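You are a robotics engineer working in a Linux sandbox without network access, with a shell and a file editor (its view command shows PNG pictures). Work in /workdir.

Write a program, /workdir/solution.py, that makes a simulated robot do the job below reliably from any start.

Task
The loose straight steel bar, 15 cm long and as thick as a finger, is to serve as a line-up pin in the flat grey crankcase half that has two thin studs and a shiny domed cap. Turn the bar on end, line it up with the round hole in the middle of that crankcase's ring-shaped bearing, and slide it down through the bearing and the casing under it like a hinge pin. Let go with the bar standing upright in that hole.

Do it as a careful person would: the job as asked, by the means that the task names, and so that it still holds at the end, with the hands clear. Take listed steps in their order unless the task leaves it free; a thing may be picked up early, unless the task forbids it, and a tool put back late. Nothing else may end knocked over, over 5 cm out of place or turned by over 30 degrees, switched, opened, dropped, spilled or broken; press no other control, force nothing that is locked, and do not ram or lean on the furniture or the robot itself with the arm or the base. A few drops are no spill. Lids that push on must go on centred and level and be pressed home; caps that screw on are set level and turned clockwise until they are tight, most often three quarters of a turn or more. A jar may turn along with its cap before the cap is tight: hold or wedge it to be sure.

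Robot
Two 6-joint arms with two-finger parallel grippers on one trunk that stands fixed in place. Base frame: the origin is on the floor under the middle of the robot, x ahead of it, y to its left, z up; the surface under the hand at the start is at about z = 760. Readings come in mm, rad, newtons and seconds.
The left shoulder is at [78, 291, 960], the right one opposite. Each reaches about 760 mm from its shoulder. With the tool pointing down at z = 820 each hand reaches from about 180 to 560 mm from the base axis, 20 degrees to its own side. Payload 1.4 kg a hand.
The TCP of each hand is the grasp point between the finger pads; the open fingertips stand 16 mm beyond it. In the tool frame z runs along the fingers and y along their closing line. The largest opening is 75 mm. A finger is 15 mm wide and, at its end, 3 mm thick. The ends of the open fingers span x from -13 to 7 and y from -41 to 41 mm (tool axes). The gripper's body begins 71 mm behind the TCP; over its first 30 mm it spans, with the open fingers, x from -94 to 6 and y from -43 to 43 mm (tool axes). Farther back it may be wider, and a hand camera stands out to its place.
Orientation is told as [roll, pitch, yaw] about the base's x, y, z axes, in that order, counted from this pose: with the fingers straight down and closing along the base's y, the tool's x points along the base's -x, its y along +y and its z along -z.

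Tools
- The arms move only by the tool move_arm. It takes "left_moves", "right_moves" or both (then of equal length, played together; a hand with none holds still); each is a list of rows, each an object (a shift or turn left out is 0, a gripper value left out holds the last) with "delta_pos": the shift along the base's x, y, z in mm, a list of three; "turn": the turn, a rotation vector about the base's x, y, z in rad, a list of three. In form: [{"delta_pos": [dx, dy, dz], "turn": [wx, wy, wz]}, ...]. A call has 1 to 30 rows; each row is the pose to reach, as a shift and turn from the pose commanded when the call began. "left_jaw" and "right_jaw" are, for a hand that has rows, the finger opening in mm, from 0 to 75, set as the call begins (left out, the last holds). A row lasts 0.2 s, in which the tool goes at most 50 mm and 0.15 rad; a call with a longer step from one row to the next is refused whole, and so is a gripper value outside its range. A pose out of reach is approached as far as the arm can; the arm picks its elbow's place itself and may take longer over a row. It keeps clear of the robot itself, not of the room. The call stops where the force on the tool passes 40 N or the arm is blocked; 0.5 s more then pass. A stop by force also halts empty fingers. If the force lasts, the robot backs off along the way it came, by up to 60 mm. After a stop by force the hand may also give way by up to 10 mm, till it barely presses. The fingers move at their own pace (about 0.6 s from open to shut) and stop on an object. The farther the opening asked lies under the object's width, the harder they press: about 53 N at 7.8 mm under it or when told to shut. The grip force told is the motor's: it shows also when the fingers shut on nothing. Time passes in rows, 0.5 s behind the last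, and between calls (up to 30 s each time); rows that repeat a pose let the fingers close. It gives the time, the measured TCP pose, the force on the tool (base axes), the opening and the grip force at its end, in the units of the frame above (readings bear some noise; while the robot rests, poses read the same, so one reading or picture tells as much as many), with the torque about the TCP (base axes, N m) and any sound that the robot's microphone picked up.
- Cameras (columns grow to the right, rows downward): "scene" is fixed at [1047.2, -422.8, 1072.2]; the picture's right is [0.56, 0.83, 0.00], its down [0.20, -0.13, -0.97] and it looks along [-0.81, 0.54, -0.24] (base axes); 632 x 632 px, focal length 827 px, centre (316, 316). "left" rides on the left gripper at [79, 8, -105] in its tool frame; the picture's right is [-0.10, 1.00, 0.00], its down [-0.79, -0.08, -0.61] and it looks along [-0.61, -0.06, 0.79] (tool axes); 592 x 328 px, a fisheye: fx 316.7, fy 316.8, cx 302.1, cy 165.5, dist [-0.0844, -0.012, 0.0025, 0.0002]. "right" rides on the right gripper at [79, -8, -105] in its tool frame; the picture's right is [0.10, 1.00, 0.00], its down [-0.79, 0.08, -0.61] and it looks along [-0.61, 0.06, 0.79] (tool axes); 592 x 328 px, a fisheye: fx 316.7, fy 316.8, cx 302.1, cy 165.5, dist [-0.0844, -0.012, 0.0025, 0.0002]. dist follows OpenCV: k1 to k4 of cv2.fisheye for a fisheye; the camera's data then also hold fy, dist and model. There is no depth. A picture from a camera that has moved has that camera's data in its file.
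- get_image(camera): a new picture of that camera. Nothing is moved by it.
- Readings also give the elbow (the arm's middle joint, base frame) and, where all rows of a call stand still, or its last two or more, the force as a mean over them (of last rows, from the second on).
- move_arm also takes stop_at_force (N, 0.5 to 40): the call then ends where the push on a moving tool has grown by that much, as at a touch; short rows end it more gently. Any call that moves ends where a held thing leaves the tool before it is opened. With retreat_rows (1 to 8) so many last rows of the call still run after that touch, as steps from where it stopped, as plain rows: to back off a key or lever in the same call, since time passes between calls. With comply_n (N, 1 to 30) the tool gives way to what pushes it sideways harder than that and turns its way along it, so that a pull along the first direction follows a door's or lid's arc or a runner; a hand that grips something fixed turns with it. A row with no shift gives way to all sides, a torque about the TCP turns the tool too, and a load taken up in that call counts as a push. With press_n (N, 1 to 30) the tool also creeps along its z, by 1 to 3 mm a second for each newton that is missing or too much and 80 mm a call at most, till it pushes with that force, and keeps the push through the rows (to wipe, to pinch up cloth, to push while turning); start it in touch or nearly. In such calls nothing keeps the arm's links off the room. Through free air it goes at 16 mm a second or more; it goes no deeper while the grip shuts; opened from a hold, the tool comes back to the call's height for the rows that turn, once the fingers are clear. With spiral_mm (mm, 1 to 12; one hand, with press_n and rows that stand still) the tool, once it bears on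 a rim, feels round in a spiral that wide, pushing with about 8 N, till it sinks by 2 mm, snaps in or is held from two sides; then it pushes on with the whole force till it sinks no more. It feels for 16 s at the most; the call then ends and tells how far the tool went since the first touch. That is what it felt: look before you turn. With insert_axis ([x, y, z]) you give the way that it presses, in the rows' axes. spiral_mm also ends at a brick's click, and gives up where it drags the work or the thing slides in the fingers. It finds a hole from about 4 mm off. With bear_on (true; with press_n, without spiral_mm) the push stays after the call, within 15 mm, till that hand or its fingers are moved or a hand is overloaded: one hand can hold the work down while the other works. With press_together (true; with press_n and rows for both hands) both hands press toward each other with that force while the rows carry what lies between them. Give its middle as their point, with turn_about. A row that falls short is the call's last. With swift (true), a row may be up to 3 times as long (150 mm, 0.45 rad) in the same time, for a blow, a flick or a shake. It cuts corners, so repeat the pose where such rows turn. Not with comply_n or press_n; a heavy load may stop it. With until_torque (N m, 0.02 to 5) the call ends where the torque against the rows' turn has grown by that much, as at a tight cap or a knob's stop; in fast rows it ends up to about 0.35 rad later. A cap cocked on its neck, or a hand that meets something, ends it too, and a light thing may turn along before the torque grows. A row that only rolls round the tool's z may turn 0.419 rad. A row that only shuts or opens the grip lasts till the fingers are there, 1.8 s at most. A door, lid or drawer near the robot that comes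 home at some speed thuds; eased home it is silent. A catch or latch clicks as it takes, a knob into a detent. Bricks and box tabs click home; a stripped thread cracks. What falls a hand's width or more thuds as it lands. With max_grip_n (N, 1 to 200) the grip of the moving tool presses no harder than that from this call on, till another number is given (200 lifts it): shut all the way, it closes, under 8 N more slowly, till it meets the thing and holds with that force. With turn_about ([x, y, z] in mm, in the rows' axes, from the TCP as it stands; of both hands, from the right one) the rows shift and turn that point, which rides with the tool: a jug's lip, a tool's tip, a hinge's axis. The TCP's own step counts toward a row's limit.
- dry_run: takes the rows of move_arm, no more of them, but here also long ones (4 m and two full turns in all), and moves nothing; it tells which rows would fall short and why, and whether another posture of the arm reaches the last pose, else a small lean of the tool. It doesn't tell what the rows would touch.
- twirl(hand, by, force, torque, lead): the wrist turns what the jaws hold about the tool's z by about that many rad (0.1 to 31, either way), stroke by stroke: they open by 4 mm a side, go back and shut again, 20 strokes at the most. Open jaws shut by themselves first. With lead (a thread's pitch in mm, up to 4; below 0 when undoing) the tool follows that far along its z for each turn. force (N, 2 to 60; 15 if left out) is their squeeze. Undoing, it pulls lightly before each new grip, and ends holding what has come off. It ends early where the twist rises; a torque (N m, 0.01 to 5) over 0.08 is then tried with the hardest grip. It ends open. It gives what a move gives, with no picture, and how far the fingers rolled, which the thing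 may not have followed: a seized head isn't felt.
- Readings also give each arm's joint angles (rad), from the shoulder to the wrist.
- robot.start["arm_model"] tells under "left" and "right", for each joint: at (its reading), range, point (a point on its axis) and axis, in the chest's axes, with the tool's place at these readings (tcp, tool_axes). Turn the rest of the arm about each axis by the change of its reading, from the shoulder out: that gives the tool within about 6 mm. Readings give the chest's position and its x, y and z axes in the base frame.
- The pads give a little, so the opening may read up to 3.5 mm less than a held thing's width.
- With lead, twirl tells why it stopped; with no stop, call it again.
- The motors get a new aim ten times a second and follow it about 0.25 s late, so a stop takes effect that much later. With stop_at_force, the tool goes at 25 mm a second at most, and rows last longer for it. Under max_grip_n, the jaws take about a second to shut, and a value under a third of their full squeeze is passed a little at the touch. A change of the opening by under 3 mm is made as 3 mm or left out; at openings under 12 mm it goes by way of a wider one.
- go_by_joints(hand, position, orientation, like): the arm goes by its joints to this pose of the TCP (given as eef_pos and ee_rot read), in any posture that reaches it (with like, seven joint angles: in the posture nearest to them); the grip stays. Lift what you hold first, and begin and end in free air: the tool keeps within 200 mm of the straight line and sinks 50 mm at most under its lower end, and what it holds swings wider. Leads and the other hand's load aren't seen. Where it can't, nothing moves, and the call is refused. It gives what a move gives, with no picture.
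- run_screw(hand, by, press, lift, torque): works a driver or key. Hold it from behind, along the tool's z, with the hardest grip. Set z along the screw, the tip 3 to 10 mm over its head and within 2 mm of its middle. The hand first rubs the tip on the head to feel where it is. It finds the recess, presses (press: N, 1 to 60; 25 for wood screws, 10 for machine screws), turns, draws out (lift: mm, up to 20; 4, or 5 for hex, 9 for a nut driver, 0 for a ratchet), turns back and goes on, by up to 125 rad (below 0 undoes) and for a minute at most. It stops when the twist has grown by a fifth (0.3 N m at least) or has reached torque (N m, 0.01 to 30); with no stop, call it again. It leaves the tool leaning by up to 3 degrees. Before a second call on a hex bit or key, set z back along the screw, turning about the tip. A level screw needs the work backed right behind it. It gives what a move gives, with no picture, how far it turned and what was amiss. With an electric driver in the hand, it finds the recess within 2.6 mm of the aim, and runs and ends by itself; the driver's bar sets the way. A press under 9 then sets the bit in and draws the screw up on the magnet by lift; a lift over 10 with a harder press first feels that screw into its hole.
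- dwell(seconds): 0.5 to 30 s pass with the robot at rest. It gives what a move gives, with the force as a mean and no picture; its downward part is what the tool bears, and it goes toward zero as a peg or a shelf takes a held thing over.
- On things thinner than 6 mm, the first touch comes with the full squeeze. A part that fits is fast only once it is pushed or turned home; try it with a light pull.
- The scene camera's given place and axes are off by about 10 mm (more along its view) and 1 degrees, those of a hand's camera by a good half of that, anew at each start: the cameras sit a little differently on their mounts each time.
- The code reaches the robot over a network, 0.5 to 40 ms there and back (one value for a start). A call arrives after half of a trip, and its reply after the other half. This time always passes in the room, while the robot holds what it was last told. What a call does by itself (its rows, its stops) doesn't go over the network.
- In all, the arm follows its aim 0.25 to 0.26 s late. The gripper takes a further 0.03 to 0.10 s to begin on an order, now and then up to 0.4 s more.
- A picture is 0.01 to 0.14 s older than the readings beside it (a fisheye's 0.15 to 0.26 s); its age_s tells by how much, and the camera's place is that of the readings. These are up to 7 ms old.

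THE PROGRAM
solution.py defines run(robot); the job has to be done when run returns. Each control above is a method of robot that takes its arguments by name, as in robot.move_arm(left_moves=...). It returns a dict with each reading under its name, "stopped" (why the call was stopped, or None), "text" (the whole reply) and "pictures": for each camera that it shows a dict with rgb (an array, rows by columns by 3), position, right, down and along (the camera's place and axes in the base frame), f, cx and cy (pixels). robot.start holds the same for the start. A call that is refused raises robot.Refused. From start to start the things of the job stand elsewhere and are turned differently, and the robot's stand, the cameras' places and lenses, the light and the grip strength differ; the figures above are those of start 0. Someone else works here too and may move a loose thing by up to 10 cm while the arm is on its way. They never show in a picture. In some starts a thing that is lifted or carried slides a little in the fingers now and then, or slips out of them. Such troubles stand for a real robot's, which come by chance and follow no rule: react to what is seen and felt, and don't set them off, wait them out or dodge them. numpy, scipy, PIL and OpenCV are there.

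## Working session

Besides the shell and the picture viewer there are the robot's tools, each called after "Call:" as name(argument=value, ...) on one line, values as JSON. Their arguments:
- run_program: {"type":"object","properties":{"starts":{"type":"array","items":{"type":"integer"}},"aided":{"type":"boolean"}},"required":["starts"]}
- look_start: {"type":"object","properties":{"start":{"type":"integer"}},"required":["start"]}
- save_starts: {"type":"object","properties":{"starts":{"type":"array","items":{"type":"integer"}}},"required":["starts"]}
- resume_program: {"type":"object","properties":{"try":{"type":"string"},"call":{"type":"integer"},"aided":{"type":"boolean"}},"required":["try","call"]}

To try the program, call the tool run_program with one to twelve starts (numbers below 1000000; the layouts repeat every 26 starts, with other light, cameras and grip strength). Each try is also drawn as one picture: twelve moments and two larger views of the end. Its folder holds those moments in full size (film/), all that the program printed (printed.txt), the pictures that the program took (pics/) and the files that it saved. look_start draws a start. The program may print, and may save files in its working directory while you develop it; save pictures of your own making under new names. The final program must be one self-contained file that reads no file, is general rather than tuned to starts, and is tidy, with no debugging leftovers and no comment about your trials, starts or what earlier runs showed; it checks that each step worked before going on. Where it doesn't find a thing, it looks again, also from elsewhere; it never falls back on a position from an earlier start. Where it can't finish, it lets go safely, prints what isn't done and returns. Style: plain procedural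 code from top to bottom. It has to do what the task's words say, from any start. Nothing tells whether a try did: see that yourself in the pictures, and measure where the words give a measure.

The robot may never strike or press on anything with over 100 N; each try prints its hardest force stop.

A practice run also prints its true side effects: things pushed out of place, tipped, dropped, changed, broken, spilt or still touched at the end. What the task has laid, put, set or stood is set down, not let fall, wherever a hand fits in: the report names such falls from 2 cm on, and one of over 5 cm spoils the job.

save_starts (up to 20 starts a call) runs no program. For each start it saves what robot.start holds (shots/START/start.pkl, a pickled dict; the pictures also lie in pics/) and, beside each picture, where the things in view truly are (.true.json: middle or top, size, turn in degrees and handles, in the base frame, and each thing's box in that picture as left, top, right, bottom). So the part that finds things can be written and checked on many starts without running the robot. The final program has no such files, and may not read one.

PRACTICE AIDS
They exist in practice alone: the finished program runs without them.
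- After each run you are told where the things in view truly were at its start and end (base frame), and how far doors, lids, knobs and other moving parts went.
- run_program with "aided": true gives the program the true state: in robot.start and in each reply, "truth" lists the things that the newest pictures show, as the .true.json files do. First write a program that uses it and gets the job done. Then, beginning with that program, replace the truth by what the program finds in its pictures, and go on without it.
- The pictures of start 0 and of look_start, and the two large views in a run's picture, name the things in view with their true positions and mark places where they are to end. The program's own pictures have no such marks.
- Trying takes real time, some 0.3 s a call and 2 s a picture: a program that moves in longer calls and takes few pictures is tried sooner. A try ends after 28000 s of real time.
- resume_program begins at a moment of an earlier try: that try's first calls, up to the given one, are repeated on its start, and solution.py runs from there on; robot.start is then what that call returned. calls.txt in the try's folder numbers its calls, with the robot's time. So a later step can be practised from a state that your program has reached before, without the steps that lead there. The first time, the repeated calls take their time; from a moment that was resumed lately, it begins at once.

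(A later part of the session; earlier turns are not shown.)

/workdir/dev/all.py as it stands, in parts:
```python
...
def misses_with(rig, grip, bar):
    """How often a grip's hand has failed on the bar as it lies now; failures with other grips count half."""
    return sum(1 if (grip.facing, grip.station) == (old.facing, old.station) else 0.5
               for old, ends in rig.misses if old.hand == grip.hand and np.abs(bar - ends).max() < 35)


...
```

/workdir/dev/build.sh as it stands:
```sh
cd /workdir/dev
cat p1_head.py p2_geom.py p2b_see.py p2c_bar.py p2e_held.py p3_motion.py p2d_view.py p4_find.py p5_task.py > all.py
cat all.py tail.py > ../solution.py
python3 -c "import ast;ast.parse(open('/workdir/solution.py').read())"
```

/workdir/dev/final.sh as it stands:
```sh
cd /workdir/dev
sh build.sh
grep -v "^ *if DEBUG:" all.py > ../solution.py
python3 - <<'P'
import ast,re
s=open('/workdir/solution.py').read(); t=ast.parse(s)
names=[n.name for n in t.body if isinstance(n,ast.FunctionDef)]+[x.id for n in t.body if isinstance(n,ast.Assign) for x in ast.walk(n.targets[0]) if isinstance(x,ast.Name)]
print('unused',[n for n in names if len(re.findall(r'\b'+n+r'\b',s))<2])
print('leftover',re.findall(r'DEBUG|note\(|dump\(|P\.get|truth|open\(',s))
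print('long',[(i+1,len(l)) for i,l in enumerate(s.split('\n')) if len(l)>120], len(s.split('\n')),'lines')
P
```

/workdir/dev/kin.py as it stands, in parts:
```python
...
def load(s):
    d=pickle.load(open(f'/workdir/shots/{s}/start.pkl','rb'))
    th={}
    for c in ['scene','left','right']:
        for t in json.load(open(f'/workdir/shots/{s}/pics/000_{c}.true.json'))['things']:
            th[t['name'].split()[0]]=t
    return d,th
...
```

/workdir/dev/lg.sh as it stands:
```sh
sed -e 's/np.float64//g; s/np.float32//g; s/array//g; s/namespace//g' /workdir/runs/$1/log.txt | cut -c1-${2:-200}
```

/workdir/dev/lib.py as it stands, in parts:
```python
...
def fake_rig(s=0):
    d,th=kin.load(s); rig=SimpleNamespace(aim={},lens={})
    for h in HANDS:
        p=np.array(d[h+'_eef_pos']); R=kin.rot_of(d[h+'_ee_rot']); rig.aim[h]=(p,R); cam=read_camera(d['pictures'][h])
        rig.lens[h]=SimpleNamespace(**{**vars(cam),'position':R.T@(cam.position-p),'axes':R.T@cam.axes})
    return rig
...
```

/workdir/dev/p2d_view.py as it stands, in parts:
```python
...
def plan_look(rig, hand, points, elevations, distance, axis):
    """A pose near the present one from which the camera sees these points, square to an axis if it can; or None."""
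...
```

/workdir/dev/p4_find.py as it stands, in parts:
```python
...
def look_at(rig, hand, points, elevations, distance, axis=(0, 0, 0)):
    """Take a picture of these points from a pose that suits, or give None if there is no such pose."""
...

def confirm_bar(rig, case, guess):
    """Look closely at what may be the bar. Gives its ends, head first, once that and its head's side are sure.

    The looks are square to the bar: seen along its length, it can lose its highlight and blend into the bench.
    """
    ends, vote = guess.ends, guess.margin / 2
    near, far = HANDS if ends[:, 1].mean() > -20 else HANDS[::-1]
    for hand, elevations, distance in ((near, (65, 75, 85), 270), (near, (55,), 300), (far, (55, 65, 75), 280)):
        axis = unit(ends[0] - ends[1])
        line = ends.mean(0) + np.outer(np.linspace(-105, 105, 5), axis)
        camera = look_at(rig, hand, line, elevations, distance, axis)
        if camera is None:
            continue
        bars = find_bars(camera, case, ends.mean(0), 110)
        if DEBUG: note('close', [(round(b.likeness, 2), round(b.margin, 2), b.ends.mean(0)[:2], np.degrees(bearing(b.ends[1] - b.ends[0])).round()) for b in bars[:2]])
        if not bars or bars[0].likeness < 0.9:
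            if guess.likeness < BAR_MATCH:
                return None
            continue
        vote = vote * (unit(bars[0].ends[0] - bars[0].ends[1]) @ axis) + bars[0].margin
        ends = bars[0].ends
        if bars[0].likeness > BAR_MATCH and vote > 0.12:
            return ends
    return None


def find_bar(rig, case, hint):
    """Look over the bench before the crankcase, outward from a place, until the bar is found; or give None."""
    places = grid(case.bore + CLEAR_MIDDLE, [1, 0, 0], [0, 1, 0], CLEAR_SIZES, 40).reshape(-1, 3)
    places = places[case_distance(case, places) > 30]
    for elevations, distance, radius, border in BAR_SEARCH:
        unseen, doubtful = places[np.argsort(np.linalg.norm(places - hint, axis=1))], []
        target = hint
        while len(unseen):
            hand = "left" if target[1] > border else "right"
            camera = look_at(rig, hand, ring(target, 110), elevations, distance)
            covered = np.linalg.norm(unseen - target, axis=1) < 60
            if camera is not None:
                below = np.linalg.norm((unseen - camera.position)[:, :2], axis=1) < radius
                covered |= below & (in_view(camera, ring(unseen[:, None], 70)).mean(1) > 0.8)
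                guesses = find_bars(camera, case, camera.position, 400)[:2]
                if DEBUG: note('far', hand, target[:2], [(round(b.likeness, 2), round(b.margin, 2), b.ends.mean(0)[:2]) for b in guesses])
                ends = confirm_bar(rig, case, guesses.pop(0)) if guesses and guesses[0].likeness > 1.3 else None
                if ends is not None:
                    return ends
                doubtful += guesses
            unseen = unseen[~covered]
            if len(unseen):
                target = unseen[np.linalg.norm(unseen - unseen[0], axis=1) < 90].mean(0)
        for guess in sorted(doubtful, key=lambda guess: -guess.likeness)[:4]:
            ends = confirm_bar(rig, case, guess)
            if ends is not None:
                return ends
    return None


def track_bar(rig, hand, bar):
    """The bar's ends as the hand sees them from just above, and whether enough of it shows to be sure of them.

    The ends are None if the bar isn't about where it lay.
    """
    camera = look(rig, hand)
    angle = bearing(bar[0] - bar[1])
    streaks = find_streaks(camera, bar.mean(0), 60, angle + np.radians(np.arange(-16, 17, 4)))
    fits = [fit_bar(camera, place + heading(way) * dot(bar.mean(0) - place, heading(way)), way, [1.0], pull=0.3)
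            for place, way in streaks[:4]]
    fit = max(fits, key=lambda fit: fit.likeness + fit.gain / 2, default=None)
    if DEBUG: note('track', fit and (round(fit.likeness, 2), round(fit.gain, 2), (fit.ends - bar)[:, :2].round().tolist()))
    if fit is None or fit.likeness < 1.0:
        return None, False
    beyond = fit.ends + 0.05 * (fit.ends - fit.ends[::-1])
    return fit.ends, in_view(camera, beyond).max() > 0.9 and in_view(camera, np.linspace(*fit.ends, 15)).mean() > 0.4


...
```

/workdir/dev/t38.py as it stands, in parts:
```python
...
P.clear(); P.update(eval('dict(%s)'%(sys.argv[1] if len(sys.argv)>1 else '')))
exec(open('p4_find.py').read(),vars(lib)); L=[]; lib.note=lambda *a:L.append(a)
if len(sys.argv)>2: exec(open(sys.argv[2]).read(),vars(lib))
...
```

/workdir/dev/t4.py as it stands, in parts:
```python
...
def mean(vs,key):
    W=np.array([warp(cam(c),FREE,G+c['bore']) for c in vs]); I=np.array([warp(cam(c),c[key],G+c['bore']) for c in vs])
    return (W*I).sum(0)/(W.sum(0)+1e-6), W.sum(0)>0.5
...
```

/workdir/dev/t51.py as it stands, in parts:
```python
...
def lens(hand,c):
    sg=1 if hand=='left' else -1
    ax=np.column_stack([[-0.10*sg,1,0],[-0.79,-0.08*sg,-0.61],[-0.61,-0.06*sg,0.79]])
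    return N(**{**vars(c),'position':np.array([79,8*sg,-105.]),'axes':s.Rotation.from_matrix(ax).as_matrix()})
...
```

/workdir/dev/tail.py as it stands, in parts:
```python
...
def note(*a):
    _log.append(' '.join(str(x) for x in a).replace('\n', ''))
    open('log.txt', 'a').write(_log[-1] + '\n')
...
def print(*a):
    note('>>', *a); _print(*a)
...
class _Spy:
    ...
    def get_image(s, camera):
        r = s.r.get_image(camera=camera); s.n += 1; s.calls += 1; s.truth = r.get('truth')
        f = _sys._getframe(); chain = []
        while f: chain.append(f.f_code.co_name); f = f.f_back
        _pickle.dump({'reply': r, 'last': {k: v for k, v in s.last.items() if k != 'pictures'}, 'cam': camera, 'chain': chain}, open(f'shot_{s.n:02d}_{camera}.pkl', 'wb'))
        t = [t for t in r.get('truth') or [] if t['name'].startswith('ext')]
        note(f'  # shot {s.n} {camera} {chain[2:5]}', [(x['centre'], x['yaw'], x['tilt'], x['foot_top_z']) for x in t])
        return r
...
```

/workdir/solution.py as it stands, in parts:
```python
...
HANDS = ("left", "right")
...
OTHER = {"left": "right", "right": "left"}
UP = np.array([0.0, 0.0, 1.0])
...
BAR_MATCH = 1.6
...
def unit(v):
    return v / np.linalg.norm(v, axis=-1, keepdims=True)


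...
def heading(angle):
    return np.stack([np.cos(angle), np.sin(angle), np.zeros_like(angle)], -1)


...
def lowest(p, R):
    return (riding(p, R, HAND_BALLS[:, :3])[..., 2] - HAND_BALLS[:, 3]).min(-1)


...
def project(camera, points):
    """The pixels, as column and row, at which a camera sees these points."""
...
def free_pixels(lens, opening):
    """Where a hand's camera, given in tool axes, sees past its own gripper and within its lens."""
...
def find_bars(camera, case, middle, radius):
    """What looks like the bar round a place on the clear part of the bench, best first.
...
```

```bash
cd /workdir/dev && python3 - <<'P'
s=open('p4_find.py').read()
s=s.replace('''    The ends are None if the bar isn't about where it lay.
    """''','''    The ends are None if the bar isn't about where it lay. A faint likeness will do if it was missed
    here before and then found at the same place again.
    """''')
s=s.replace('''    if fit is None or fit.likeness < 1.0:
        return None, False
''','''    if fit is None or fit.likeness < (0.4 if missed_grips(rig, bar) else 1.0):
        return None, False
''')
s=s.replace('''def track_bar(rig, hand, bar):''','''def missed_grips(rig, bar):
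    """The grips that have failed on the bar as it lies now."""
    return [grip for grip, ends in rig.misses if np.abs(bar - ends).max() < 35]


def track_bar(rig, hand, bar):''')
open('p4_find.py','w').write(s)
s=open('p5_task.py').read()
old='''               for old, ends in rig.misses if old.hand == grip.hand and np.abs(bar - ends).max() < 35)'''
assert old in s
s=s.replace(old,'''               for old in missed_grips(rig, bar) if old.hand == grip.hand)''')
open('p5_task.py','w').write(s)
s=open('p2e_held.py').read()
open('p2e_held.py','w').write(s.rstrip('\n')+'\n')
P
head -3 p3_motion.py | cat -A | head -3; grep -n -B3 "^# -----" all.py | grep -A3 "else None" ; sed -i '1s/^$/\n/' p3_motion.py; sh final.sh; python3 - <<'P'
import re
s=open('/workdir/solution.py').read()
for m in re.finditer(r'(\n+)(def |# -----)',s):
    if len(m.group(1))!=3 and not s[:m.start()].split('\n')[-1].startswith('# ----'): print('spacing',s[:m.end()].count('\n')+1,len(m.group(1)))
P
diff final_v1.py ../solution.py; cp ../solution.py final_v2.py
```

```text
$
# ---------------------------------------------------------------- moving$
$
522-    return ends if min(score[best] for score in scores) > 0.12 else None
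523-
524:# ---------------------------------------------------------------- moving
--
--
713-    return [(p[fit[k]], R[fit[k]]) for k in (first, second)] if pairs.max() > -500 else None
714-
715-
716:# ---------------------------------------------------------------- looking for things
--
863-    return triangulate_bar(sights, ends, heights) if matched else None
864-
865-
866:# ---------------------------------------------------------------- planning the grips
unused []
leftover []
long [] 1231 lines
68a69,71
> # Rounds of looking for the bar: the camera's elevations in degrees and its distance, the radius
> # under it that counts as searched, and the y from which the left hand takes over from the right.
> BAR_SEARCH = [((62, 72), 400, 500, -20), ((80, 88), 330, 130, -20), ((50, 65), 350, 500, 80)]
519a523
> 
678,679c682,683
< def plan_look(rig, hand, points, elevations, distance):
<     """A pose, not far from the present one, from which the hand's camera sees these points; or None."""
---
> def plan_look(rig, hand, points, elevations, distance, axis):
>     """A pose near the present one from which the camera sees these points, square to an axis if it can; or None."""
686c690,691
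<     best = np.argmax(np.minimum(margin, 55) - 10 * effort - 100 * (margin == 0))
---
>     slant = np.maximum(abs(unit(target - p - R @ rig.lens[hand].position) @ axis) - 0.15, 0)
>     best = np.argmax(np.minimum(margin, 55) - 10 * effort - 150 * slant - 200 * (margin == 0))
717c722
< def look_at(rig, hand, points, elevations, distance):
---
> def look_at(rig, hand, points, elevations, distance, axis=(0, 0, 0)):
719c724
<     view = plan_look(rig, hand, points, elevations, distance)
---
>     view = plan_look(rig, hand, points, elevations, distance, axis)
752c757,760
<     """Look closely at what may be the bar. Gives its ends, head first, once that and its head's side are sure."""
---
>     """Look closely at what may be the bar. Gives its ends, head first, once that and its head's side are sure.
> 
>     The looks are square to the bar: seen along its length, it can lose its highlight and blend into the bench.
>     """
757c765,766
<         camera = look_at(rig, hand, ends.mean(0) + np.outer(np.linspace(-105, 105, 5), axis), elevations, distance)
---
>         line = ends.mean(0) + np.outer(np.linspace(-105, 105, 5), axis)
>         camera = look_at(rig, hand, line, elevations, distance, axis)
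776c785
<     for elevations, distance, border in (((62, 72), 400, -20), ((50, 80), 350, 80)):
---
>     for elevations, distance, radius, border in BAR_SEARCH:
784c793,794
<                 covered |= in_view(camera, ring(unseen[:, None], 70)).mean(1) > 0.8
---
>                 below = np.linalg.norm((unseen - camera.position)[:, :2], axis=1) < radius
>                 covered |= below & (in_view(camera, ring(unseen[:, None], 70)).mean(1) > 0.8)
799a810,814
> def missed_grips(rig, bar):
>     """The grips that have failed on the bar as it lies now."""
>     return [grip for grip, ends in rig.misses if np.abs(bar - ends).max() < 35]
> 
> 
803c818,819
<     The ends are None if the bar isn't about where it lay.
---
>     The ends are None if the bar isn't about where it lay. A faint likeness will do if it was missed
>     here before and then found at the same place again.
811c827
<     if fit is None or fit.likeness < 1.0:
---
>     if fit is None or fit.likeness < (0.4 if missed_grips(rig, bar) else 1.0):
916c932
<                for old, ends in rig.misses if old.hand == grip.hand and np.abs(bar - ends).max() < 35)
---
>                for old in missed_grips(rig, bar) if old.hand == grip.hand)
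```

```bash
cd /workdir && sed -n 58,90p runs/026_start233/calls.txt | tr '\n' ';'; echo; sed -n 1,60p dev/tail.py | cut -c1-160
```

```text
58 116.1 s move_arm;59 117.6 s move_arm;60 118.5 s move_arm;61 118.5 s get_image;62 119.8 s move_arm;63 120.8 s move_arm;64 120.8 s get_image;65 122.0 s move_arm;66 123.0 s move_arm;67 123.9 s move_arm;68 124.8 s move_arm;69 125.8 s move_arm;70 126.5 s move_arm;71 127.2 s move_arm;72 127.9 s move_arm;73 128.7 s move_arm;74 129.4 s move_arm;75 130.1 s move_arm;76 132.0 s move_arm;77 134.4 s move_arm;78 136.1 s move_arm;79 138.5 s move_arm;80 138.5 s get_image;81 142.2 s move_arm;82 142.2 s get_image;83 146.8 s move_arm;84 150.3 s move_arm;85 150.3 s get_image;86 154.1 s move_arm;87 154.1 s get_image;88 158.9 s move_arm;89 162.2 s move_arm;90 162.2 s get_image;


import pickle as _pickle, time as _time, sys as _sys, traceback as _tb
np.set_printoptions(precision=2, suppress=True, linewidth=170)
DEBUG = True

_log = []
_spy = []
def note(*a):
    _log.append(' '.join(str(x) for x in a).replace('\n', ''))
    open('log.txt', 'a').write(_log[-1] + '\n')
_print = print
def print(*a):
    note('>>', *a); _print(*a)
def dump(name, **kw):
    _pickle.dump({**kw, 'truth': _spy[0].truth, 'last': {k: v for k, v in _spy[0].last.items() if k != 'pictures'}}, open(f'{name}_{_spy[0].n:02d}.pkl', 'wb'))
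_run = run
class _Spy:
    def __init__(s, robot):
        s.r = robot; s.start = robot.start; s.Refused = robot.Refused; s.n = 0; s.calls = 0; s.last = robot.start; s.truth = None
    def move_arm(s, **kw):
        r = s.last = s.r.move_arm(**kw); s.calls += 1
        for h in HANDS:
            if h + '_moves' in kw:
                m = kw[h + '_moves']
                odd = [l[:200] for l in r['text'].split('\n') if 'sound' in l or 'short' in l or 'heard' in l]
                note(f"  | {s.calls} {r['t']:.1f} {h[0]} {len(m)} d{np.round(m[-1]['delta_pos'],1).tolist()} {np.degrees(np.linalg.norm(m[-1]['turn'])):.1f} p{r
                if odd or r['stopped']: _print('!', s.calls, r['t'], (r['stopped'] or '')[:60], str(odd or '')[:150])
        return r
    def get_image(s, camera):
        r = s.r.get_image(camera=camera); s.n += 1; s.calls += 1; s.truth = r.get('truth')
        f = _sys._getframe(); chain = []
        while f: chain.append(f.f_code.co_name); f = f.f_back
        _pickle.dump({'reply': r, 'last': {k: v for k, v in s.last.items() if k != 'pictures'}, 'cam': camera, 'chain': chain}, open(f'shot_{s.n:02d}_{camera}.p
        t = [t for t in r.get('truth') or [] if t['name'].startswith('ext')]
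        note(f'  # shot {s.n} {camera} {chain[2:5]}', [(x['centre'], x['yaw'], x['tilt'], x['foot_top_z']) for x in t])
        return r
    def __getattr__(s, k): return getattr(s.r, k)
def run(robot):
    t = _time.process_time(); _spy[:] = [_Spy(robot)]
    _run(_spy[0])
    _print('cpu', round(_time.process_time() - t), 't', _spy[0].last['t'], 'pics', _spy[0].n)
```

Call:
resume_program(try="024_start219", call=23)

```text
start 219: the program crashed; ended at 39 s after 0 calls; force stops 0; side effects: none; picture: runs/027_start219/film.png
truly, at the start (base frame, mm): extension bar middle [405.0, 46.0, 769.0], turned -156.0 degrees; stator seat on the outer side of the flywheel side top [707.0, -107.0, 777.0], turned -90.0 degrees; gear cluster middle [730.0, 150.0, 805.0], turned -90.0 degrees
truly, at the end (base frame, mm): extension bar middle [450.0, -28.0, 770.0], turned -171.0 degrees; gear cluster middle [730.0, 150.0, 805.0], turned -90.0 degrees; flywheel side crankcase middle [680.0, -150.0, 789.0], turned -90.0 degrees; domed hub cap middle [702.0, -212.0, 798.0], turned -90.0 degrees
Traceback (most recent call last):
  File "solution.py", line 1226, in run
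    rig = start_rig(robot)
  File "solution.py", line 1178, in start_rig
    rig.lens[hand] = moved(read_camera(robot.start["pictures"][hand]), turn_between(R, np.eye(3)), -p, p)
                                       ~~~~~~~~~~~~~~~~~~~~~~~^^^^^^
KeyError: 'left'
```

```bash
cd /workdir/dev && cat > inj_resume.py <<'P'

_plain = run
def run(robot):
    robot.start["pictures"] = {h: robot.get_image(camera=h)["pictures"][h] for h in HANDS}
    _plain(robot)
P
sh build.sh && cat inj_resume.py >> ../solution.py
```

```text
(no output)
```

Call:
resume_program(try="024_start219", call=23)

```text
start 219: the program ran to its end; ended at 273 s after 120 calls; force stops 0; side effects: none; picture: runs/028_start219/film.png
truly, at the start (base frame, mm): extension bar middle [405.0, 46.0, 769.0], turned -156.0 degrees; stator seat on the outer side of the flywheel side top [707.0, -107.0, 777.0], turned -90.0 degrees; gear cluster middle [730.0, 150.0, 805.0], turned -90.0 degrees
truly, at the end (base frame, mm): extension bar middle [710.0, -106.0, 835.0], turned 178.0 degrees
truly, parts that move: lever roller turns from 0 (shut) to 360 (open) degrees: 0.1 at the start, 0.1 to 0.1 on the way, 0.1 at the end; selector wheel turns from -36 (shut) to 36 (open) degrees: 0 at the start, 0 to 0 on the way, 0 at the end; roller lever turns from 0 (shut) to 18 (open) degrees: 0.1 at the start, 0.1 to 0.1 on the way, 0.1 at the end
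The bar couldn't be picked up there; looking for it again.
The bar couldn't be picked up there; looking for it again.
Laying the bar so that it can be taken by its thin end.
Over the bore: 21.6 mm off its middle, leaning 5.7 degrees.
Over the bore: 4.2 mm off its middle, leaning 1.9 degrees.
Let go: 4.1 mm off the bore's middle, leaning 1.3 degrees.
Done: the bar stands upright in the bore.
cpu 19 t 273.2 pics 22
```

Call:
resume_program(try="026_start233", call=78)

```text
start 233: the program ran to its end; ended at 341 s after 114 calls; force stops 0; side effects: none; picture: runs/029_start233/film.png
truly, at the start (base frame, mm): extension bar middle [540.0, 147.0, 769.0], turned 14.0 degrees; stator seat on the outer side of the flywheel side top [657.0, -57.0, 777.0], turned -90.0 degrees; spark plug middle [400.0, 700.0, 810.0], turned -70.0 degrees; cylinder head middle [400.0, 700.0, 782.0], turned -70.0 degrees; domed hub cap middle [652.0, -162.0, 798.0], turned -90.0 degrees
truly, at the end (base frame, mm): extension bar middle [655.0, -56.0, 835.0], turned 152.0 degrees; domed hub cap middle [652.0, -162.0, 798.0], turned -90.0 degrees; gear cluster middle [680.0, 200.0, 805.0], turned -90.0 degrees
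truly, parts that move: selector wheel turns from -36 (shut) to 36 (open) degrees: 0 at the start, 0 to 0 on the way, 0 at the end; roller lever turns from 0 (shut) to 18 (open) degrees: 0.1 at the start, 0.1 to 0.1 on the way, 0.1 at the end
Laying the bar so that it can be taken by its thin end.
Over the bore: 13.4 mm off its middle, leaning 3.7 degrees.
Over the bore: 2.6 mm off its middle, leaning 0.1 degrees.
Let go: 2.3 mm off the bore's middle, leaning 1.1 degrees.
Done: the bar stands upright in the bore.
cpu 26 t 340.8 pics 24
```

```bash
cd /workdir/dev && for r in 028_start219 029_start233; do echo == $r; sh lg.sh $r 210 | grep -v "^  |" | grep -v "^  #" | head -48; done
```

```text
== 028_start219
look right 44.0 0.94 0.0 [ 469.48 -116.88 1091.14]
case 0.78 (bore=([ 699.12, -100.36,  760.  ]), yaw=(0.0385304017695143))
watch right [-137.65  -82.65] [43.   30.81] [ 55.34 105.19] 1.06 [[15.0, 89.0, 10.0, -110.0], [-4.0, 122.0, 52.0, -88.0]]
watch left [127.94  72.94] [51. 49.] [ 71.93 111.23] 1.78 [[-36.0, 136.0, 16.0, 110.0], [-10.0, 91.0, -69.0, 87.0]]
look left 44.0 0.87 0.0 [ 423.78  240.1  1029.14]
far left [400. 100.] [((2.67), (0.15), ([452.33, -52.35])), ((-0.0), (0.02), ([533.76, 351.24]))]
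look right 54.0 1.47 0.0 [481.47 -14.99 924.89]
close [((3.1), (0.3), ([455.03, -15.37]), (-168.0)), ((1.06), (0.01), ([431.5 ,  26.85]), (2.0))]
(hand='right', station=66.0, facing=-1, slant=-0.4, tip=0, opening=55.0, merit=0.45) [[ 456.09  -26.14  767.5 ] [ 482.14 -173.86  767.5 ]]
track ((0.58), (0.29), [[0.0, -11.0], [-0.0, -9.0]])
>> The bar couldn't be picked up there; looking for it again.
look left 44.0 1.48 0.0 [ 356.26  -76.25 1042.26]
far left [455.03 -15.37] [((2.52), (0.13), ([454.52, -53.5 ])), ((0.68), (0.07), ([ 635.57, -160.77]))]
look right 55.0 1.54 0.0 [477.27 -10.26 924.44]
close [((3.07), (0.32), ([454.85, -14.48]), (-168.0)), ((0.26), (0.02), ([352.88, -68.82]), (93.0))]
(hand='left', station=66.0, facing=-1, slant=-0.4, tip=0, opening=55.0, merit=(0.4290480979354459)) [[486.57 -28.21 767.5 ] [371.66  68.21 767.5 ]]
track ((0.38), (0.33), [[8.0, -26.0], [6.0, -15.0]])
>> The bar couldn't be picked up there; looking for it again.
look left 44.0 0.78 0.0 [ 356.16  -75.48 1042.26]
far left [454.85 -14.48] [((2.52), (0.15), ([455.49, -51.13])), ((0.37), (0.06), ([ 639.54, -154.78]))]
look right 55.0 1.54 0.0 [478.1   -7.81 924.44]
close [((3.01), (0.32), ([454.64, -14.35]), (-168.0)), ((0.39), (0.08), ([487.06, -56.91]), (-178.0))]
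(hand='right', station=66.0, facing=-1, slant=-0.4, tip=0, opening=55.0, merit=0.35) [[ 456.09  -26.14  767.5 ] [ 482.14 -173.86  767.5 ]]
track ((0.58), (0.31), [[8.0, -14.0], [7.0, -12.0]])
track ((0.73), (0.39), [[9.0, 5.0], [10.0, 0.0]])
>> Laying the bar so that it can be taken by its thin end.
look right 45.0 1.13 0.0 [ 429.94 -110.75 1062.49]
far right [459.9 -96.2] [((2.62), (0.12), ([ 479.71, -120.39])), ((0.36), (0.15), ([649.07, -94.71]))]
look right 57.0 1.32 0.0 [ 427.13 -156.97  915.25]
close [((2.38), (0.12), ([ 462.15, -113.33]), (-80.0)), ((0.5), (0.01), ([553.4 , -51.44]), (2.0))]
(hand='right', station=120.0, facing=1, slant=(0.3490658503988659), tip=0, opening=55.0, merit=(0.277112103325211)) None
track ((1.89), (1.38), [[-8.0, -5.0], [-8.0, -5.0]])
watch left [127.94  72.94] [51. 49.] [ 71.93 111.23] 1.78 [[-36.0, 136.0, 16.0, 110.0], [-10.0, 91.0, -69.0, 87.0]]
ref 0.55 [-11.5   21.73 -23.64] [1.01 5.83 4.4 ]
ref 0.66 [-14.91   7.73  -7.75] [2.4  2.28 4.07]
fit 0.61
fit 0.53
tri 50 [0.48 0.37] [-6 -3] -6 [5.61 0.72]
tri 20 [0.47 0.38] [4 2] 3 [5.61 0.72]
tri 8 [0.47 0.38] [ 1 -1] 0 [5.61 0.72]
>> Over the bore: 21.6 mm off its middle, leaning 5.7 degrees.
fit 0.55
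fit 0.6
tri 50 [0.33 0.42] [-2  0] -1 [-0.27 -1.87]
tri 20 [0.33 0.41] [1 3] 1 [-0.27 -1.87]
tri 8 [0.34 0.41] [0 2] 0 [-0.27 -1.87]
>> Over the bore: 4.2 mm off its middle, leaning 1.9 degrees.
rest 0.45276643986289855 1.0510614646013041
== 029_start233
look right 44.0 0.96 0.0 [ 468.87 -116.72 1090.82]
case 0.74 (bore=([647.21, -45.25, 760.  ]), yaw=(0.0587008030207901))
watch right [-161.55 -111.55] [42. 34.] [ 53.42 129.82] 0.84 [[5.0, 93.0, 36.0, 92.0], [-7.0, 109.0, 78.0, 105.0]]
watch left [129.55  74.55] [51.   48.01] [73.66 75.08] 1.08 [[-36.0, 142.0, 14.0, 97.0], [-14.0, 122.0, -40.0, 90.0]]
look left 43.60045871318328 0.87 0.0 [ 423.67  240.19 1028.61]
far left [400. 100.] [((0.5), (0.01), ([594.88, 263.26])), ((0.49), (0.11), ([299.72, 239.32]))]
look left 42.0 0.31 0.0 [ 324.68  323.41 1046.54]
far left [376.3  234.75] [((0.08), (0.01), ([520.75, 240.87])), ((-0.0), (0.0), ([418.5 , 435.24]))]
look left 41.0 0.12 0.0 [ 525.47  215.4  1046.54]
far left [564.36 120.46] [((0.99), (0.12), ([530.93, 235.41])), ((0.53), (0.01), ([627.81, 266.18]))]
look right 44.0 0.99 0.0 [ 396.27 -244.53 1041.34]
far right [ 427.21 -134.14] [((0.61), (0.14), ([546.81, -47.86])), ((0.51), (0.16), ([627.13,  18.1 ]))]
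look right 43.0 0.25 0.0 [ 268.22 -253.32 1035.32]
far right [ 267.21 -125.25] [((0.57), (0.02), ([ 362.31, -143.53])), ((0.32), (0.01), ([355.8 , -24.47]))]
look left 44.0 0.76 0.0 [ 231.92  476.9  1028.61]
far left [311.66 359.19] [((1.06), (0.05), ([266.  , 304.36])), ((0.08), (0.01), ([474.86, 382.92]))]
look left 44.0 0.9 0.0 [ 566.03  385.23 1063.9 ]
far left [587.21 394.75] [((2.38), (0.07), ([526.75, 239.9 ])), ((0.99), (0.11), ([595.47, 270.45]))]
look left 55.0 0.5 0.0 [558.29 201.74 924.22]
close [((1.76), (0.04), ([516.68, 234.45]), (-176.0)), ((0.03), (0.01), ([640.71, 141.36]), (163.0))]
look left 54.120236510939236 0.62 0.2 [489.23 286.55 950.86]
close [((1.07), (0.01), ([575.04, 271.74]), (0.0)), ((0.64), (0.0), ([535.22, 236.58]), (6.0))]
look right 15.0 2.24 0.0 [563.88 224.62 929.49]
close [((3.04), (0.35), ([540.37, 246.08]), (9.0)), ((0.02), (0.04), ([610.22, 273.52]), (-173.0))]
(hand='left', station=66.0, facing=1, slant=-0.2, tip=0, opening=55.0, merit=(0.4641976607979166)) [[510.24 186.14 767.5 ] [484.19 333.86 767.5 ]]
track ((1.53), (0.64), [[-14.0, -15.0], [-13.0, -24.0]])
track ((1.43), (0.75), [[-3.0, -2.0], [-3.0, -3.0]])
>> Laying the bar so that it can be taken by its thin end.
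look left 44.0 1.06 0.0 [ 477.56  241.95 1064.84]
far left [498.7 249.4] [((3.2), (0.3), ([506.14, 275.51])), ((0.18), (0.0), ([610.02, 263.79]))]
look left 57.0 1.52 0.0 [524.08 226.47 919.67]
close [((3.27), (0.28), ([499.39, 267.74]), (101.0)), ((0.24), (0.05), ([519.02, 370.16]), (-2.0))]
(hand='left', station=120.0, facing=1, slant=(0.3490658503988659), tip=0, opening=55.0, merit=(0.2759001124553481)) None
track ((2.31), (1.47), [[1.0, 1.0], [1.0, 1.0]])
watch right [-161.55 -111.55] [42. 34.] [ 53.42 129.82] 0.84 [[5.0, 93.0, 36.0, 92.0], [-7.0, 109.0, 78.0, 105.0]]
ref 0.83 [17.28  5.98  2.48] [1.76 4.52 1.92]
ref 0.71 [ 5.49 -9.65 11.25] [3.05 4.17 1.88]
fit 0.71
fit 0.83
tri 50 [0.29 0.45] [-8  0] 2 [-3.46  1.22]
tri 20 [0.34 0.55] [-7 -5] -7 [-3.46  1.22]
tri 8 [0.37 0.56] [0 2] 0 [-3.46  1.22]
>> Over the bore: 13.4 mm off its middle, leaning 3.7 degrees.
fit 0.82
fit 0.7
tri 50 [0.48 0.33] [3 5] 4 [-0.  -0.1]
tri 20 [0.51 0.34] [-3 -1] -2 [-0.  -0.1]
tri 8 [0.55 0.35] [-1  1] 0 [-0.  -0.1]
```

```bash
cd /workdir/dev && sh lg.sh 029_start233 120 | grep "# shot" | head -14; python3 - <<'P'
import pickle,glob
from PIL import Image
W=Image.new('RGB',(592*2,328*2)); i=0
for f in sorted(glob.glob('/workdir/runs/029_start233/shot_*.pkl')):
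    s=pickle.load(open(f,'rb'))
    if 'confirm_bar' in s['chain'] and i<4:
        p=s['reply']['pictures'][s['cam']]; print(f,p['position']); W.paste(Image.fromarray(p['rgb']),((i%2)*592,(i//2)*328)); i+=1
W.save('v.png')
P
```

```text
  # shot 1 right ['look_at', 'find_case', 'stand_bar'] []
  # shot 2 left ['look_at', 'find_bar', 'stand_bar'] []
  # shot 3 left ['look_at', 'find_bar', 'stand_bar'] []
  # shot 4 left ['look_at', 'find_bar', 'stand_bar'] []
  # shot 5 right ['look_at', 'find_bar', 'stand_bar'] []
  # shot 6 right ['look_at', 'find_bar', 'stand_bar'] []
  # shot 7 left ['look_at', 'find_bar', 'stand_bar'] []
  # shot 8 left ['look_at', 'find_bar', 'stand_bar'] []
  # shot 9 left ['look_at', 'confirm_bar', 'find_bar'] []
  # shot 10 left ['look_at', 'confirm_bar', 'find_bar'] []
  # shot 11 right ['look_at', 'confirm_bar', 'find_bar'] []
  # shot 12 left ['track_bar', 'hover', 'stand_bar'] []
  # shot 13 left ['track_bar', 'hover', 'stand_bar'] []
  # shot 14 left ['look_at', 'find_bar', 'stand_bar'] []
/workdir/runs/029_start233/shot_09_left.pkl [ 502.2  245.5 1049.2]
/workdir/runs/029_start233/shot_10_left.pkl [ 404.4  361.3 1023. ]
/workdir/runs/029_start233/shot_11_right.pkl [ 570.6  108.2 1002.6]
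/workdir/runs/029_start233/shot_15_left.pkl [ 447.8  230.4 1040. ]
```

View /workdir/dev/v.png

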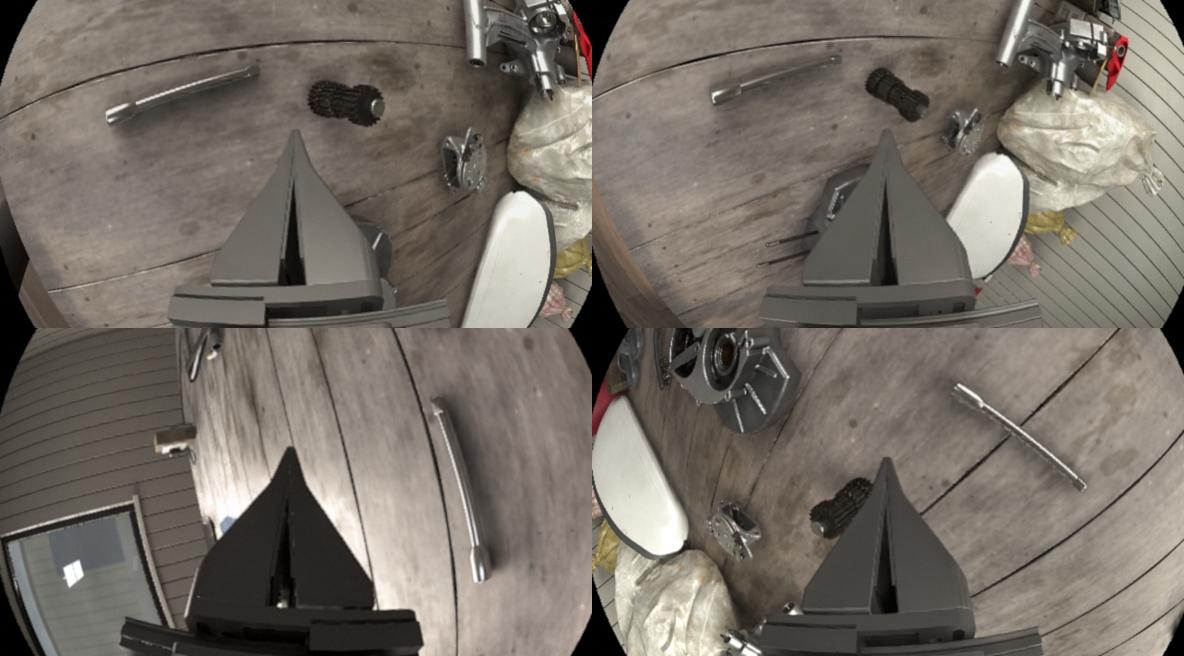

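```bash
cd /workdir/dev && python3 - <<'P'
s=open('p4_find.py').read()
old=s[s.index('def confirm_bar('):s.index('def find_bar(')]
dbg=[l for l in old.split('\n') if 'DEBUG' in l][0]
new='''def confirm_bar(rig, case, guess):
    """Look closely at what may be the bar. Gives its ends, head first, once that and its head's side are sure.

    The bar's highlight depends on the view, so a look square to it is followed by looks slanted either way along it.
    """
    ends, vote, sighted = guess.ends, guess.margin / 2, guess.likeness > BAR_MATCH
    near, far = HANDS if ends[:, 1].mean() > -20 else HANDS[::-1]
    along, steep, wide = unit(ends[0] - ends[1]), (65, 75, 85), (55, 70, 85, 100)
    for hand, elevations, slant in ((near, steep, 0), (near, wide, 0.3), (near, wide, -0.3), (far, wide, 0)):
        axis = unit(ends[0] - ends[1])
        line = ends.mean(0) + np.outer(np.linspace(-105, 105, 5), axis)
        camera = look_at(rig, hand, line, elevations, 270, along + slant * UP)
        if camera is None:
            continue
        bars = find_bars(camera, case, ends.mean(0), 110)
'''+dbg+'''
        if not bars or bars[0].likeness < (1.4 if sighted else 0.9):
            if not sighted:
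                return None
            continue
        vote = vote * (unit(bars[0].ends[0] - bars[0].ends[1]) @ axis) + bars[0].margin
        ends, sighted = bars[0].ends, sighted or bars[0].likeness > BAR_MATCH
        if bars[0].likeness > BAR_MATCH and vote > 0.12:
            return ends
    return None


'''
open('p4_find.py','w').write(s.replace(old,new))
s=open('p2d_view.py').read()
s=s.replace("@ axis) - 0.15, 0)","@ axis) - 0.1, 0)")
open('p2d_view.py','w').write(s)
P
sh final.sh; cat > t55.py <<'P'
from lib import *
import lib
for f in ('p3_motion','p4_find','p5_task'): exec(open(f+'.py').read(),vars(lib))
lib.note=lambda *a:None
rig=fake_rig(0); rng=np.random.default_rng(0); S=[]
for k in range(40):
    bore=np.array([rng.choice([607,657,707]),rng.choice([-7,-57,-107]),760.])
    m=bore+[rng.uniform(-350,-90),rng.uniform(-60,420),7.5]; ax=heading(np.float64(rng.uniform(0,6.28)))
    h='left' if m[1]>-20 else 'right'; line=m+np.outer(np.linspace(-105,105,5),ax); row=[]
    for hh,el,sl in ((h,(65,75,85),0),(h,(55,70,85,100),.3),(h,(55,70,85,100),-.3),(OTHER[h],(55,70,85,100),0)):
        v=lib.plan_look(rig,hh,line,el,270,ax+sl*UP)
        if v is None: row+= [np.nan]*3; continue
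        L=rig.lens[hh]; room=ndimage.distance_transform_edt(np.pad(free_pixels(L,0),1))[1:-1,1:-1]
        row+=[unit(m-v[0]-v[1]@L.position)@ax,ndimage.map_coordinates(room,project(L,(line-v[0])@v[1]).T[::-1],order=0).min(),lowest(*v)-760]
    S.append(row)
S=np.array(S); np.set_printoptions(precision=2); print('none',np.isnan(S).sum(0)); print(np.nanpercentile(S,[0,10,50,90,100],axis=0))
P
OMP_NUM_THREADS=1 python3 t55.py; sh build.sh && cat inj_resume.py >> ../solution.py
```

```text
unused []
leftover []
long [] 1232 lines
none [0 0 0 0 0 0 0 0 0 3 3 3]
[[ -0.11  32.02 129.1    0.05  46.   121.37  -0.34  47.   121.39  -0.25  11.   124.5 ]
 [ -0.08  52.47 134.06   0.16  51.36 122.94  -0.33  51.94 123.06  -0.11  14.2  135.35]
 [  0.04  54.24 143.49   0.22  54.5  128.73  -0.21  55.   130.11  -0.01  53.   143.16]
 [  0.09  57.32 148.99   0.33  57.   141.96  -0.16  57.   140.22   0.18  58.   152.75]
 [  0.14  58.6  155.7    0.34  59.   145.76  -0.    58.   148.52   0.29  59.   157.87]]
```

Call:
resume_program(try="026_start233", call=78)

```text
start 233: the program ran to its end; ended at 296 s after 98 calls; force stops 0; side effects: none; picture: runs/030_start233/film.png
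truly, at the start (base frame, mm): extension bar middle [540.0, 147.0, 769.0], turned 14.0 degrees; stator seat on the outer side of the flywheel side top [657.0, -57.0, 777.0], turned -90.0 degrees; spark plug middle [400.0, 700.0, 810.0], turned -70.0 degrees; cylinder head middle [400.0, 700.0, 782.0], turned -70.0 degrees; domed hub cap middle [652.0, -162.0, 798.0], turned -90.0 degrees
truly, at the end (base frame, mm): extension bar middle [657.0, -58.0, 835.0], turned 153.0 degrees; domed hub cap middle [652.0, -162.0, 798.0], turned -90.0 degrees; gear cluster middle [680.0, 200.0, 805.0], turned -90.0 degrees
truly, parts that move: roller lever turns from 0 (shut) to 18 (open) degrees: 0.1 at the start, 0.1 to 0.1 on the way, 0.1 at the end; selector wheel turns from -36 (shut) to 36 (open) degrees: 0 at the start, 0 to 0 on the way, 0 at the end
Laying the bar so that it can be taken by its thin end.
Over the bore: 9.1 mm off its middle, leaning 4.5 degrees.
Over the bore: 2.4 mm off its middle, leaning 1.7 degrees.
Let go: 3.2 mm off the bore's middle, leaning 0.0 degrees.
Done: the bar stands upright in the bore.
cpu 15 t 295.6 pics 17
```

```bash
cd /workdir/dev && cat > inj_blind.py <<'P'

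BAR_SEARCH = [BAR_SEARCH[1], BAR_SEARCH[0], BAR_SEARCH[2]]
_find_bars = find_bars; _look_at = look_at; _st = {'blind': False, 'close': 0}
def look_at(rig, hand, points, elevations, distance, axis=(0, 0, 0)):
    _st['blind'] = distance == 330
    if distance == 270:
        _st['close'] += 1; _st['blind'] = _st['close'] <= 3
    return _look_at(rig, hand, points, elevations, distance, axis)
def find_bars(*a):
    b = _find_bars(*a)
    if _st['blind']:
        note('BLIND', [(round(x.likeness, 2), round(x.margin, 2), x.ends.mean(0)[:2]) for x in b[:1]]); return []
    return b
P
sh build.sh && cat inj_blind.py >> ../solution.py
```

```text
(no output)
```

Call:
run_program(starts=[184,199,207], aided=true)

```text
start 184: the program ran to its end; ended at 881 s after 397 calls; force stops 0; side effects: none; picture: runs/031_start184/film.png
truly, at the start (base frame, mm): extension bar middle [461.0, 104.0, 769.0], turned -37.0 degrees; stator seat on the outer side of the flywheel side top [607.0, -107.0, 777.0], turned -90.0 degrees; gear cluster middle [630.0, 150.0, 805.0], turned -90.0 degrees; domed hub cap middle [602.0, -212.0, 798.0], turned -90.0 degrees; flywheel side crankcase middle [580.0, -150.0, 789.0], turned -90.0 degrees; steel strap middle [677.0, -219.0, 819.0], turned -45.0 degrees
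truly, at the end (base frame, mm): extension bar middle [608.0, -106.0, 835.0], turned 149.0 degrees; stator seat on the outer side of the flywheel side top [607.0, -107.0, 777.0], turned -90.0 degrees; spark plug middle [350.0, 650.0, 810.0], turned -70.0 degrees; cylinder head middle [350.0, 650.0, 782.0], turned -70.0 degrees; domed hub cap middle [602.0, -212.0, 798.0], turned -90.0 degrees; steel strap middle [677.0, -219.0, 819.0], turned -45.0 degrees; gear cluster middle [630.0, 150.0, 805.0], turned -90.0 degrees; flywheel side crankcase middle [580.0, -150.0, 789.0], turned -90.0 degrees
truly, parts that move: selector wheel turns from -36 (shut) to 36 (open) degrees: 0 at the start, 0 to 0 on the way, 0 at the end; roller lever turns from 0 (shut) to 18 (open) degrees: 0.1 at the start, 0.1 to 0.1 on the way, 0.1 at the end; lever roller turns from 0 (shut) to 360 (open) degrees: 0.1 at the start, 0.1 to 0.1 on the way, 0.1 at the end
! 86 196.8 stopped in row 6 (left hand): the held thing left the tool;  
The bar has slipped out; looking for it again.
Laying the bar so that it can be taken by its thin end.
! 233 529.4 stopped in row 6 (left hand): the held thing left the tool;  
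The bar has slipped out; looking for it again.
! 295 669.6 stopped in row 10 (left hand): the held thing left the tool; 
The bar has slipped out; looking for it again.
Over the bore: 10.7 mm off its middle, leaning 1.6 degrees.
Over the bore: 4.2 mm off its middle, leaning 0.2 degrees.
Let go: 2.2 mm off the bore's middle, leaning 0.0 degrees.
Done: the bar stands upright in the bore.
cpu 189 t 880.6 pics 124

start 199: the program ran to its end; ended at 313 s after 127 calls; force stops 0; side effects: none; picture: runs/031_start199/film.png
truly, at the start (base frame, mm): extension bar middle [538.0, 271.0, 769.0], turned 129.0 degrees; stator seat on the outer side of the flywheel side top [707.0, -7.0, 777.0], turned -90.0 degrees; spark plug middle [450.0, 750.0, 810.0], turned -70.0 degrees; cylinder head middle [450.0, 750.0, 782.0], turned -70.0 degrees
truly, at the end (base frame, mm): extension bar middle [709.0, -6.0, 835.0], turned 160.0 degrees
truly, parts that move: roller lever turns from 0 (shut) to 18 (open) degrees: 0.1 at the start, 0.1 to 0.1 on the way, 0.1 at the end; selector wheel turns from -36 (shut) to 36 (open) degrees: 0 at the start, 0 to 0 on the way, 0 at the end; lever roller turns from 0 (shut) to 360 (open) degrees: 0.1 at the start, 0.1 to 0.1 on the way, 0.1 at the end
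Over the bore: 25.5 mm off its middle, leaning 3.9 degrees.
Over the bore: 1.2 mm off its middle, leaning 2.0 degrees.
Let go: 3.0 mm off the bore's middle, leaning 0.0 degrees.
Done: the bar stands upright in the bore.
cpu 51 t 312.7 pics 39

start 207: the program ran to its end; ended at 428 s after 193 calls; force stops 0; side effects: none; picture: runs/031_start207/film.png
truly, at the start (base frame, mm): extension bar middle [540.0, 147.0, 769.0], turned 14.0 degrees; stator seat on the outer side of the flywheel side top [657.0, -57.0, 777.0], turned -90.0 degrees; domed hub cap middle [652.0, -162.0, 798.0], turned -90.0 degrees; gear cluster middle [680.0, 200.0, 805.0], turned -90.0 degrees; flywheel side crankcase middle [630.0, -100.0, 789.0], turned -90.0 degrees; steel strap middle [727.0, -169.0, 819.0], turned -45.0 degrees
truly, at the end (base frame, mm): extension bar middle [659.0, -56.0, 835.0], turned 90.0 degrees; stator seat on the outer side of the flywheel side top [657.0, -57.0, 777.0], turned -90.0 degrees; domed hub cap middle [652.0, -162.0, 798.0], turned -90.0 degrees; gear cluster middle [680.0, 200.0, 805.0], turned -90.0 degrees
truly, parts that move: lever roller turns from 0 (shut) to 360 (open) degrees: 0.1 at the start, 0.1 to 0.1 on the way, 0.1 at the end; selector wheel turns from -36 (shut) to 36 (open) degrees: 0 at the start, 0 to 0 on the way, 0 at the end; roller lever turns from 0 (shut) to 18 (open) degrees: 0.1 at the start, 0.1 to 0.1 on the way, 0.1 at the end
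Laying the bar so that it can be taken by its thin end.
Over the bore: 24.1 mm off its middle, leaning 1.7 degrees.
Over the bore: 1.0 mm off its middle, leaning 0.6 degrees.
Let go: 4.1 mm off the bore's middle, leaning 2.0 degrees.
Done: the bar stands upright in the bore.
cpu 78 t 428.4 pics 57
```

```bash
cd /workdir/dev && for r in 031_start199 031_start207; do echo == $r; sh lg.sh $r 110 | grep -E "BLIND|^close" | awk '{print}' | sort -t'(' -k3 -r | head -6; done; grep -c "out of reach" /workdir/runs/031_*/log.txt; sh final.sh; cp ../solution.py final_v2.py; md5sum ../solution.py
```

```text
== 031_start199
BLIND [((2.64), (0.14), ([541.39, 265.44]))]
BLIND [((2.63), (0.16), ([537.03, 263.16]))]
BLIND [((2.28), (0.12), ([535.72, 263.65]))]
BLIND [((2.1), (0.05), ([537.92, 268.85]))]
close [((1.97), (0.1), ([530.07, 308.8 ]), (129.0)), ((0.23), (0.02), ([649.3 , 333.91]), (-178.0))]
BLIND [((1.95), (0.0), ([538.07, 264.61]))]
== 031_start207
BLIND [((3.4), (0.25), ([501.66, 186.8 ]))]
BLIND [((3.39), (0.3), ([500.51, 188.18]))]
close [((3.36), (0.29), ([496.47, 194.37]), (-120.0)), ((0.21), (0.02), ([519.97, 268.39]), (-1.0))]
BLIND [((3.28), (0.26), ([534.1 , 146.15]))]
close [((3.22), (0.25), ([558.23, 160.46]), (17.0)), ((0.45), (0.01), ([508.03,  58.92]), (3.0))]
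BLIND [((3.2), (0.34), ([543.83, 149.09]))]
/workdir/runs/031_start184/log.txt:0
/workdir/runs/031_start199/log.txt:0
/workdir/runs/031_start207/log.txt:0
unused []
leftover []
long [] 1232 lines
7532e3245d678ef263514b111aad185e  ../solution.py
```

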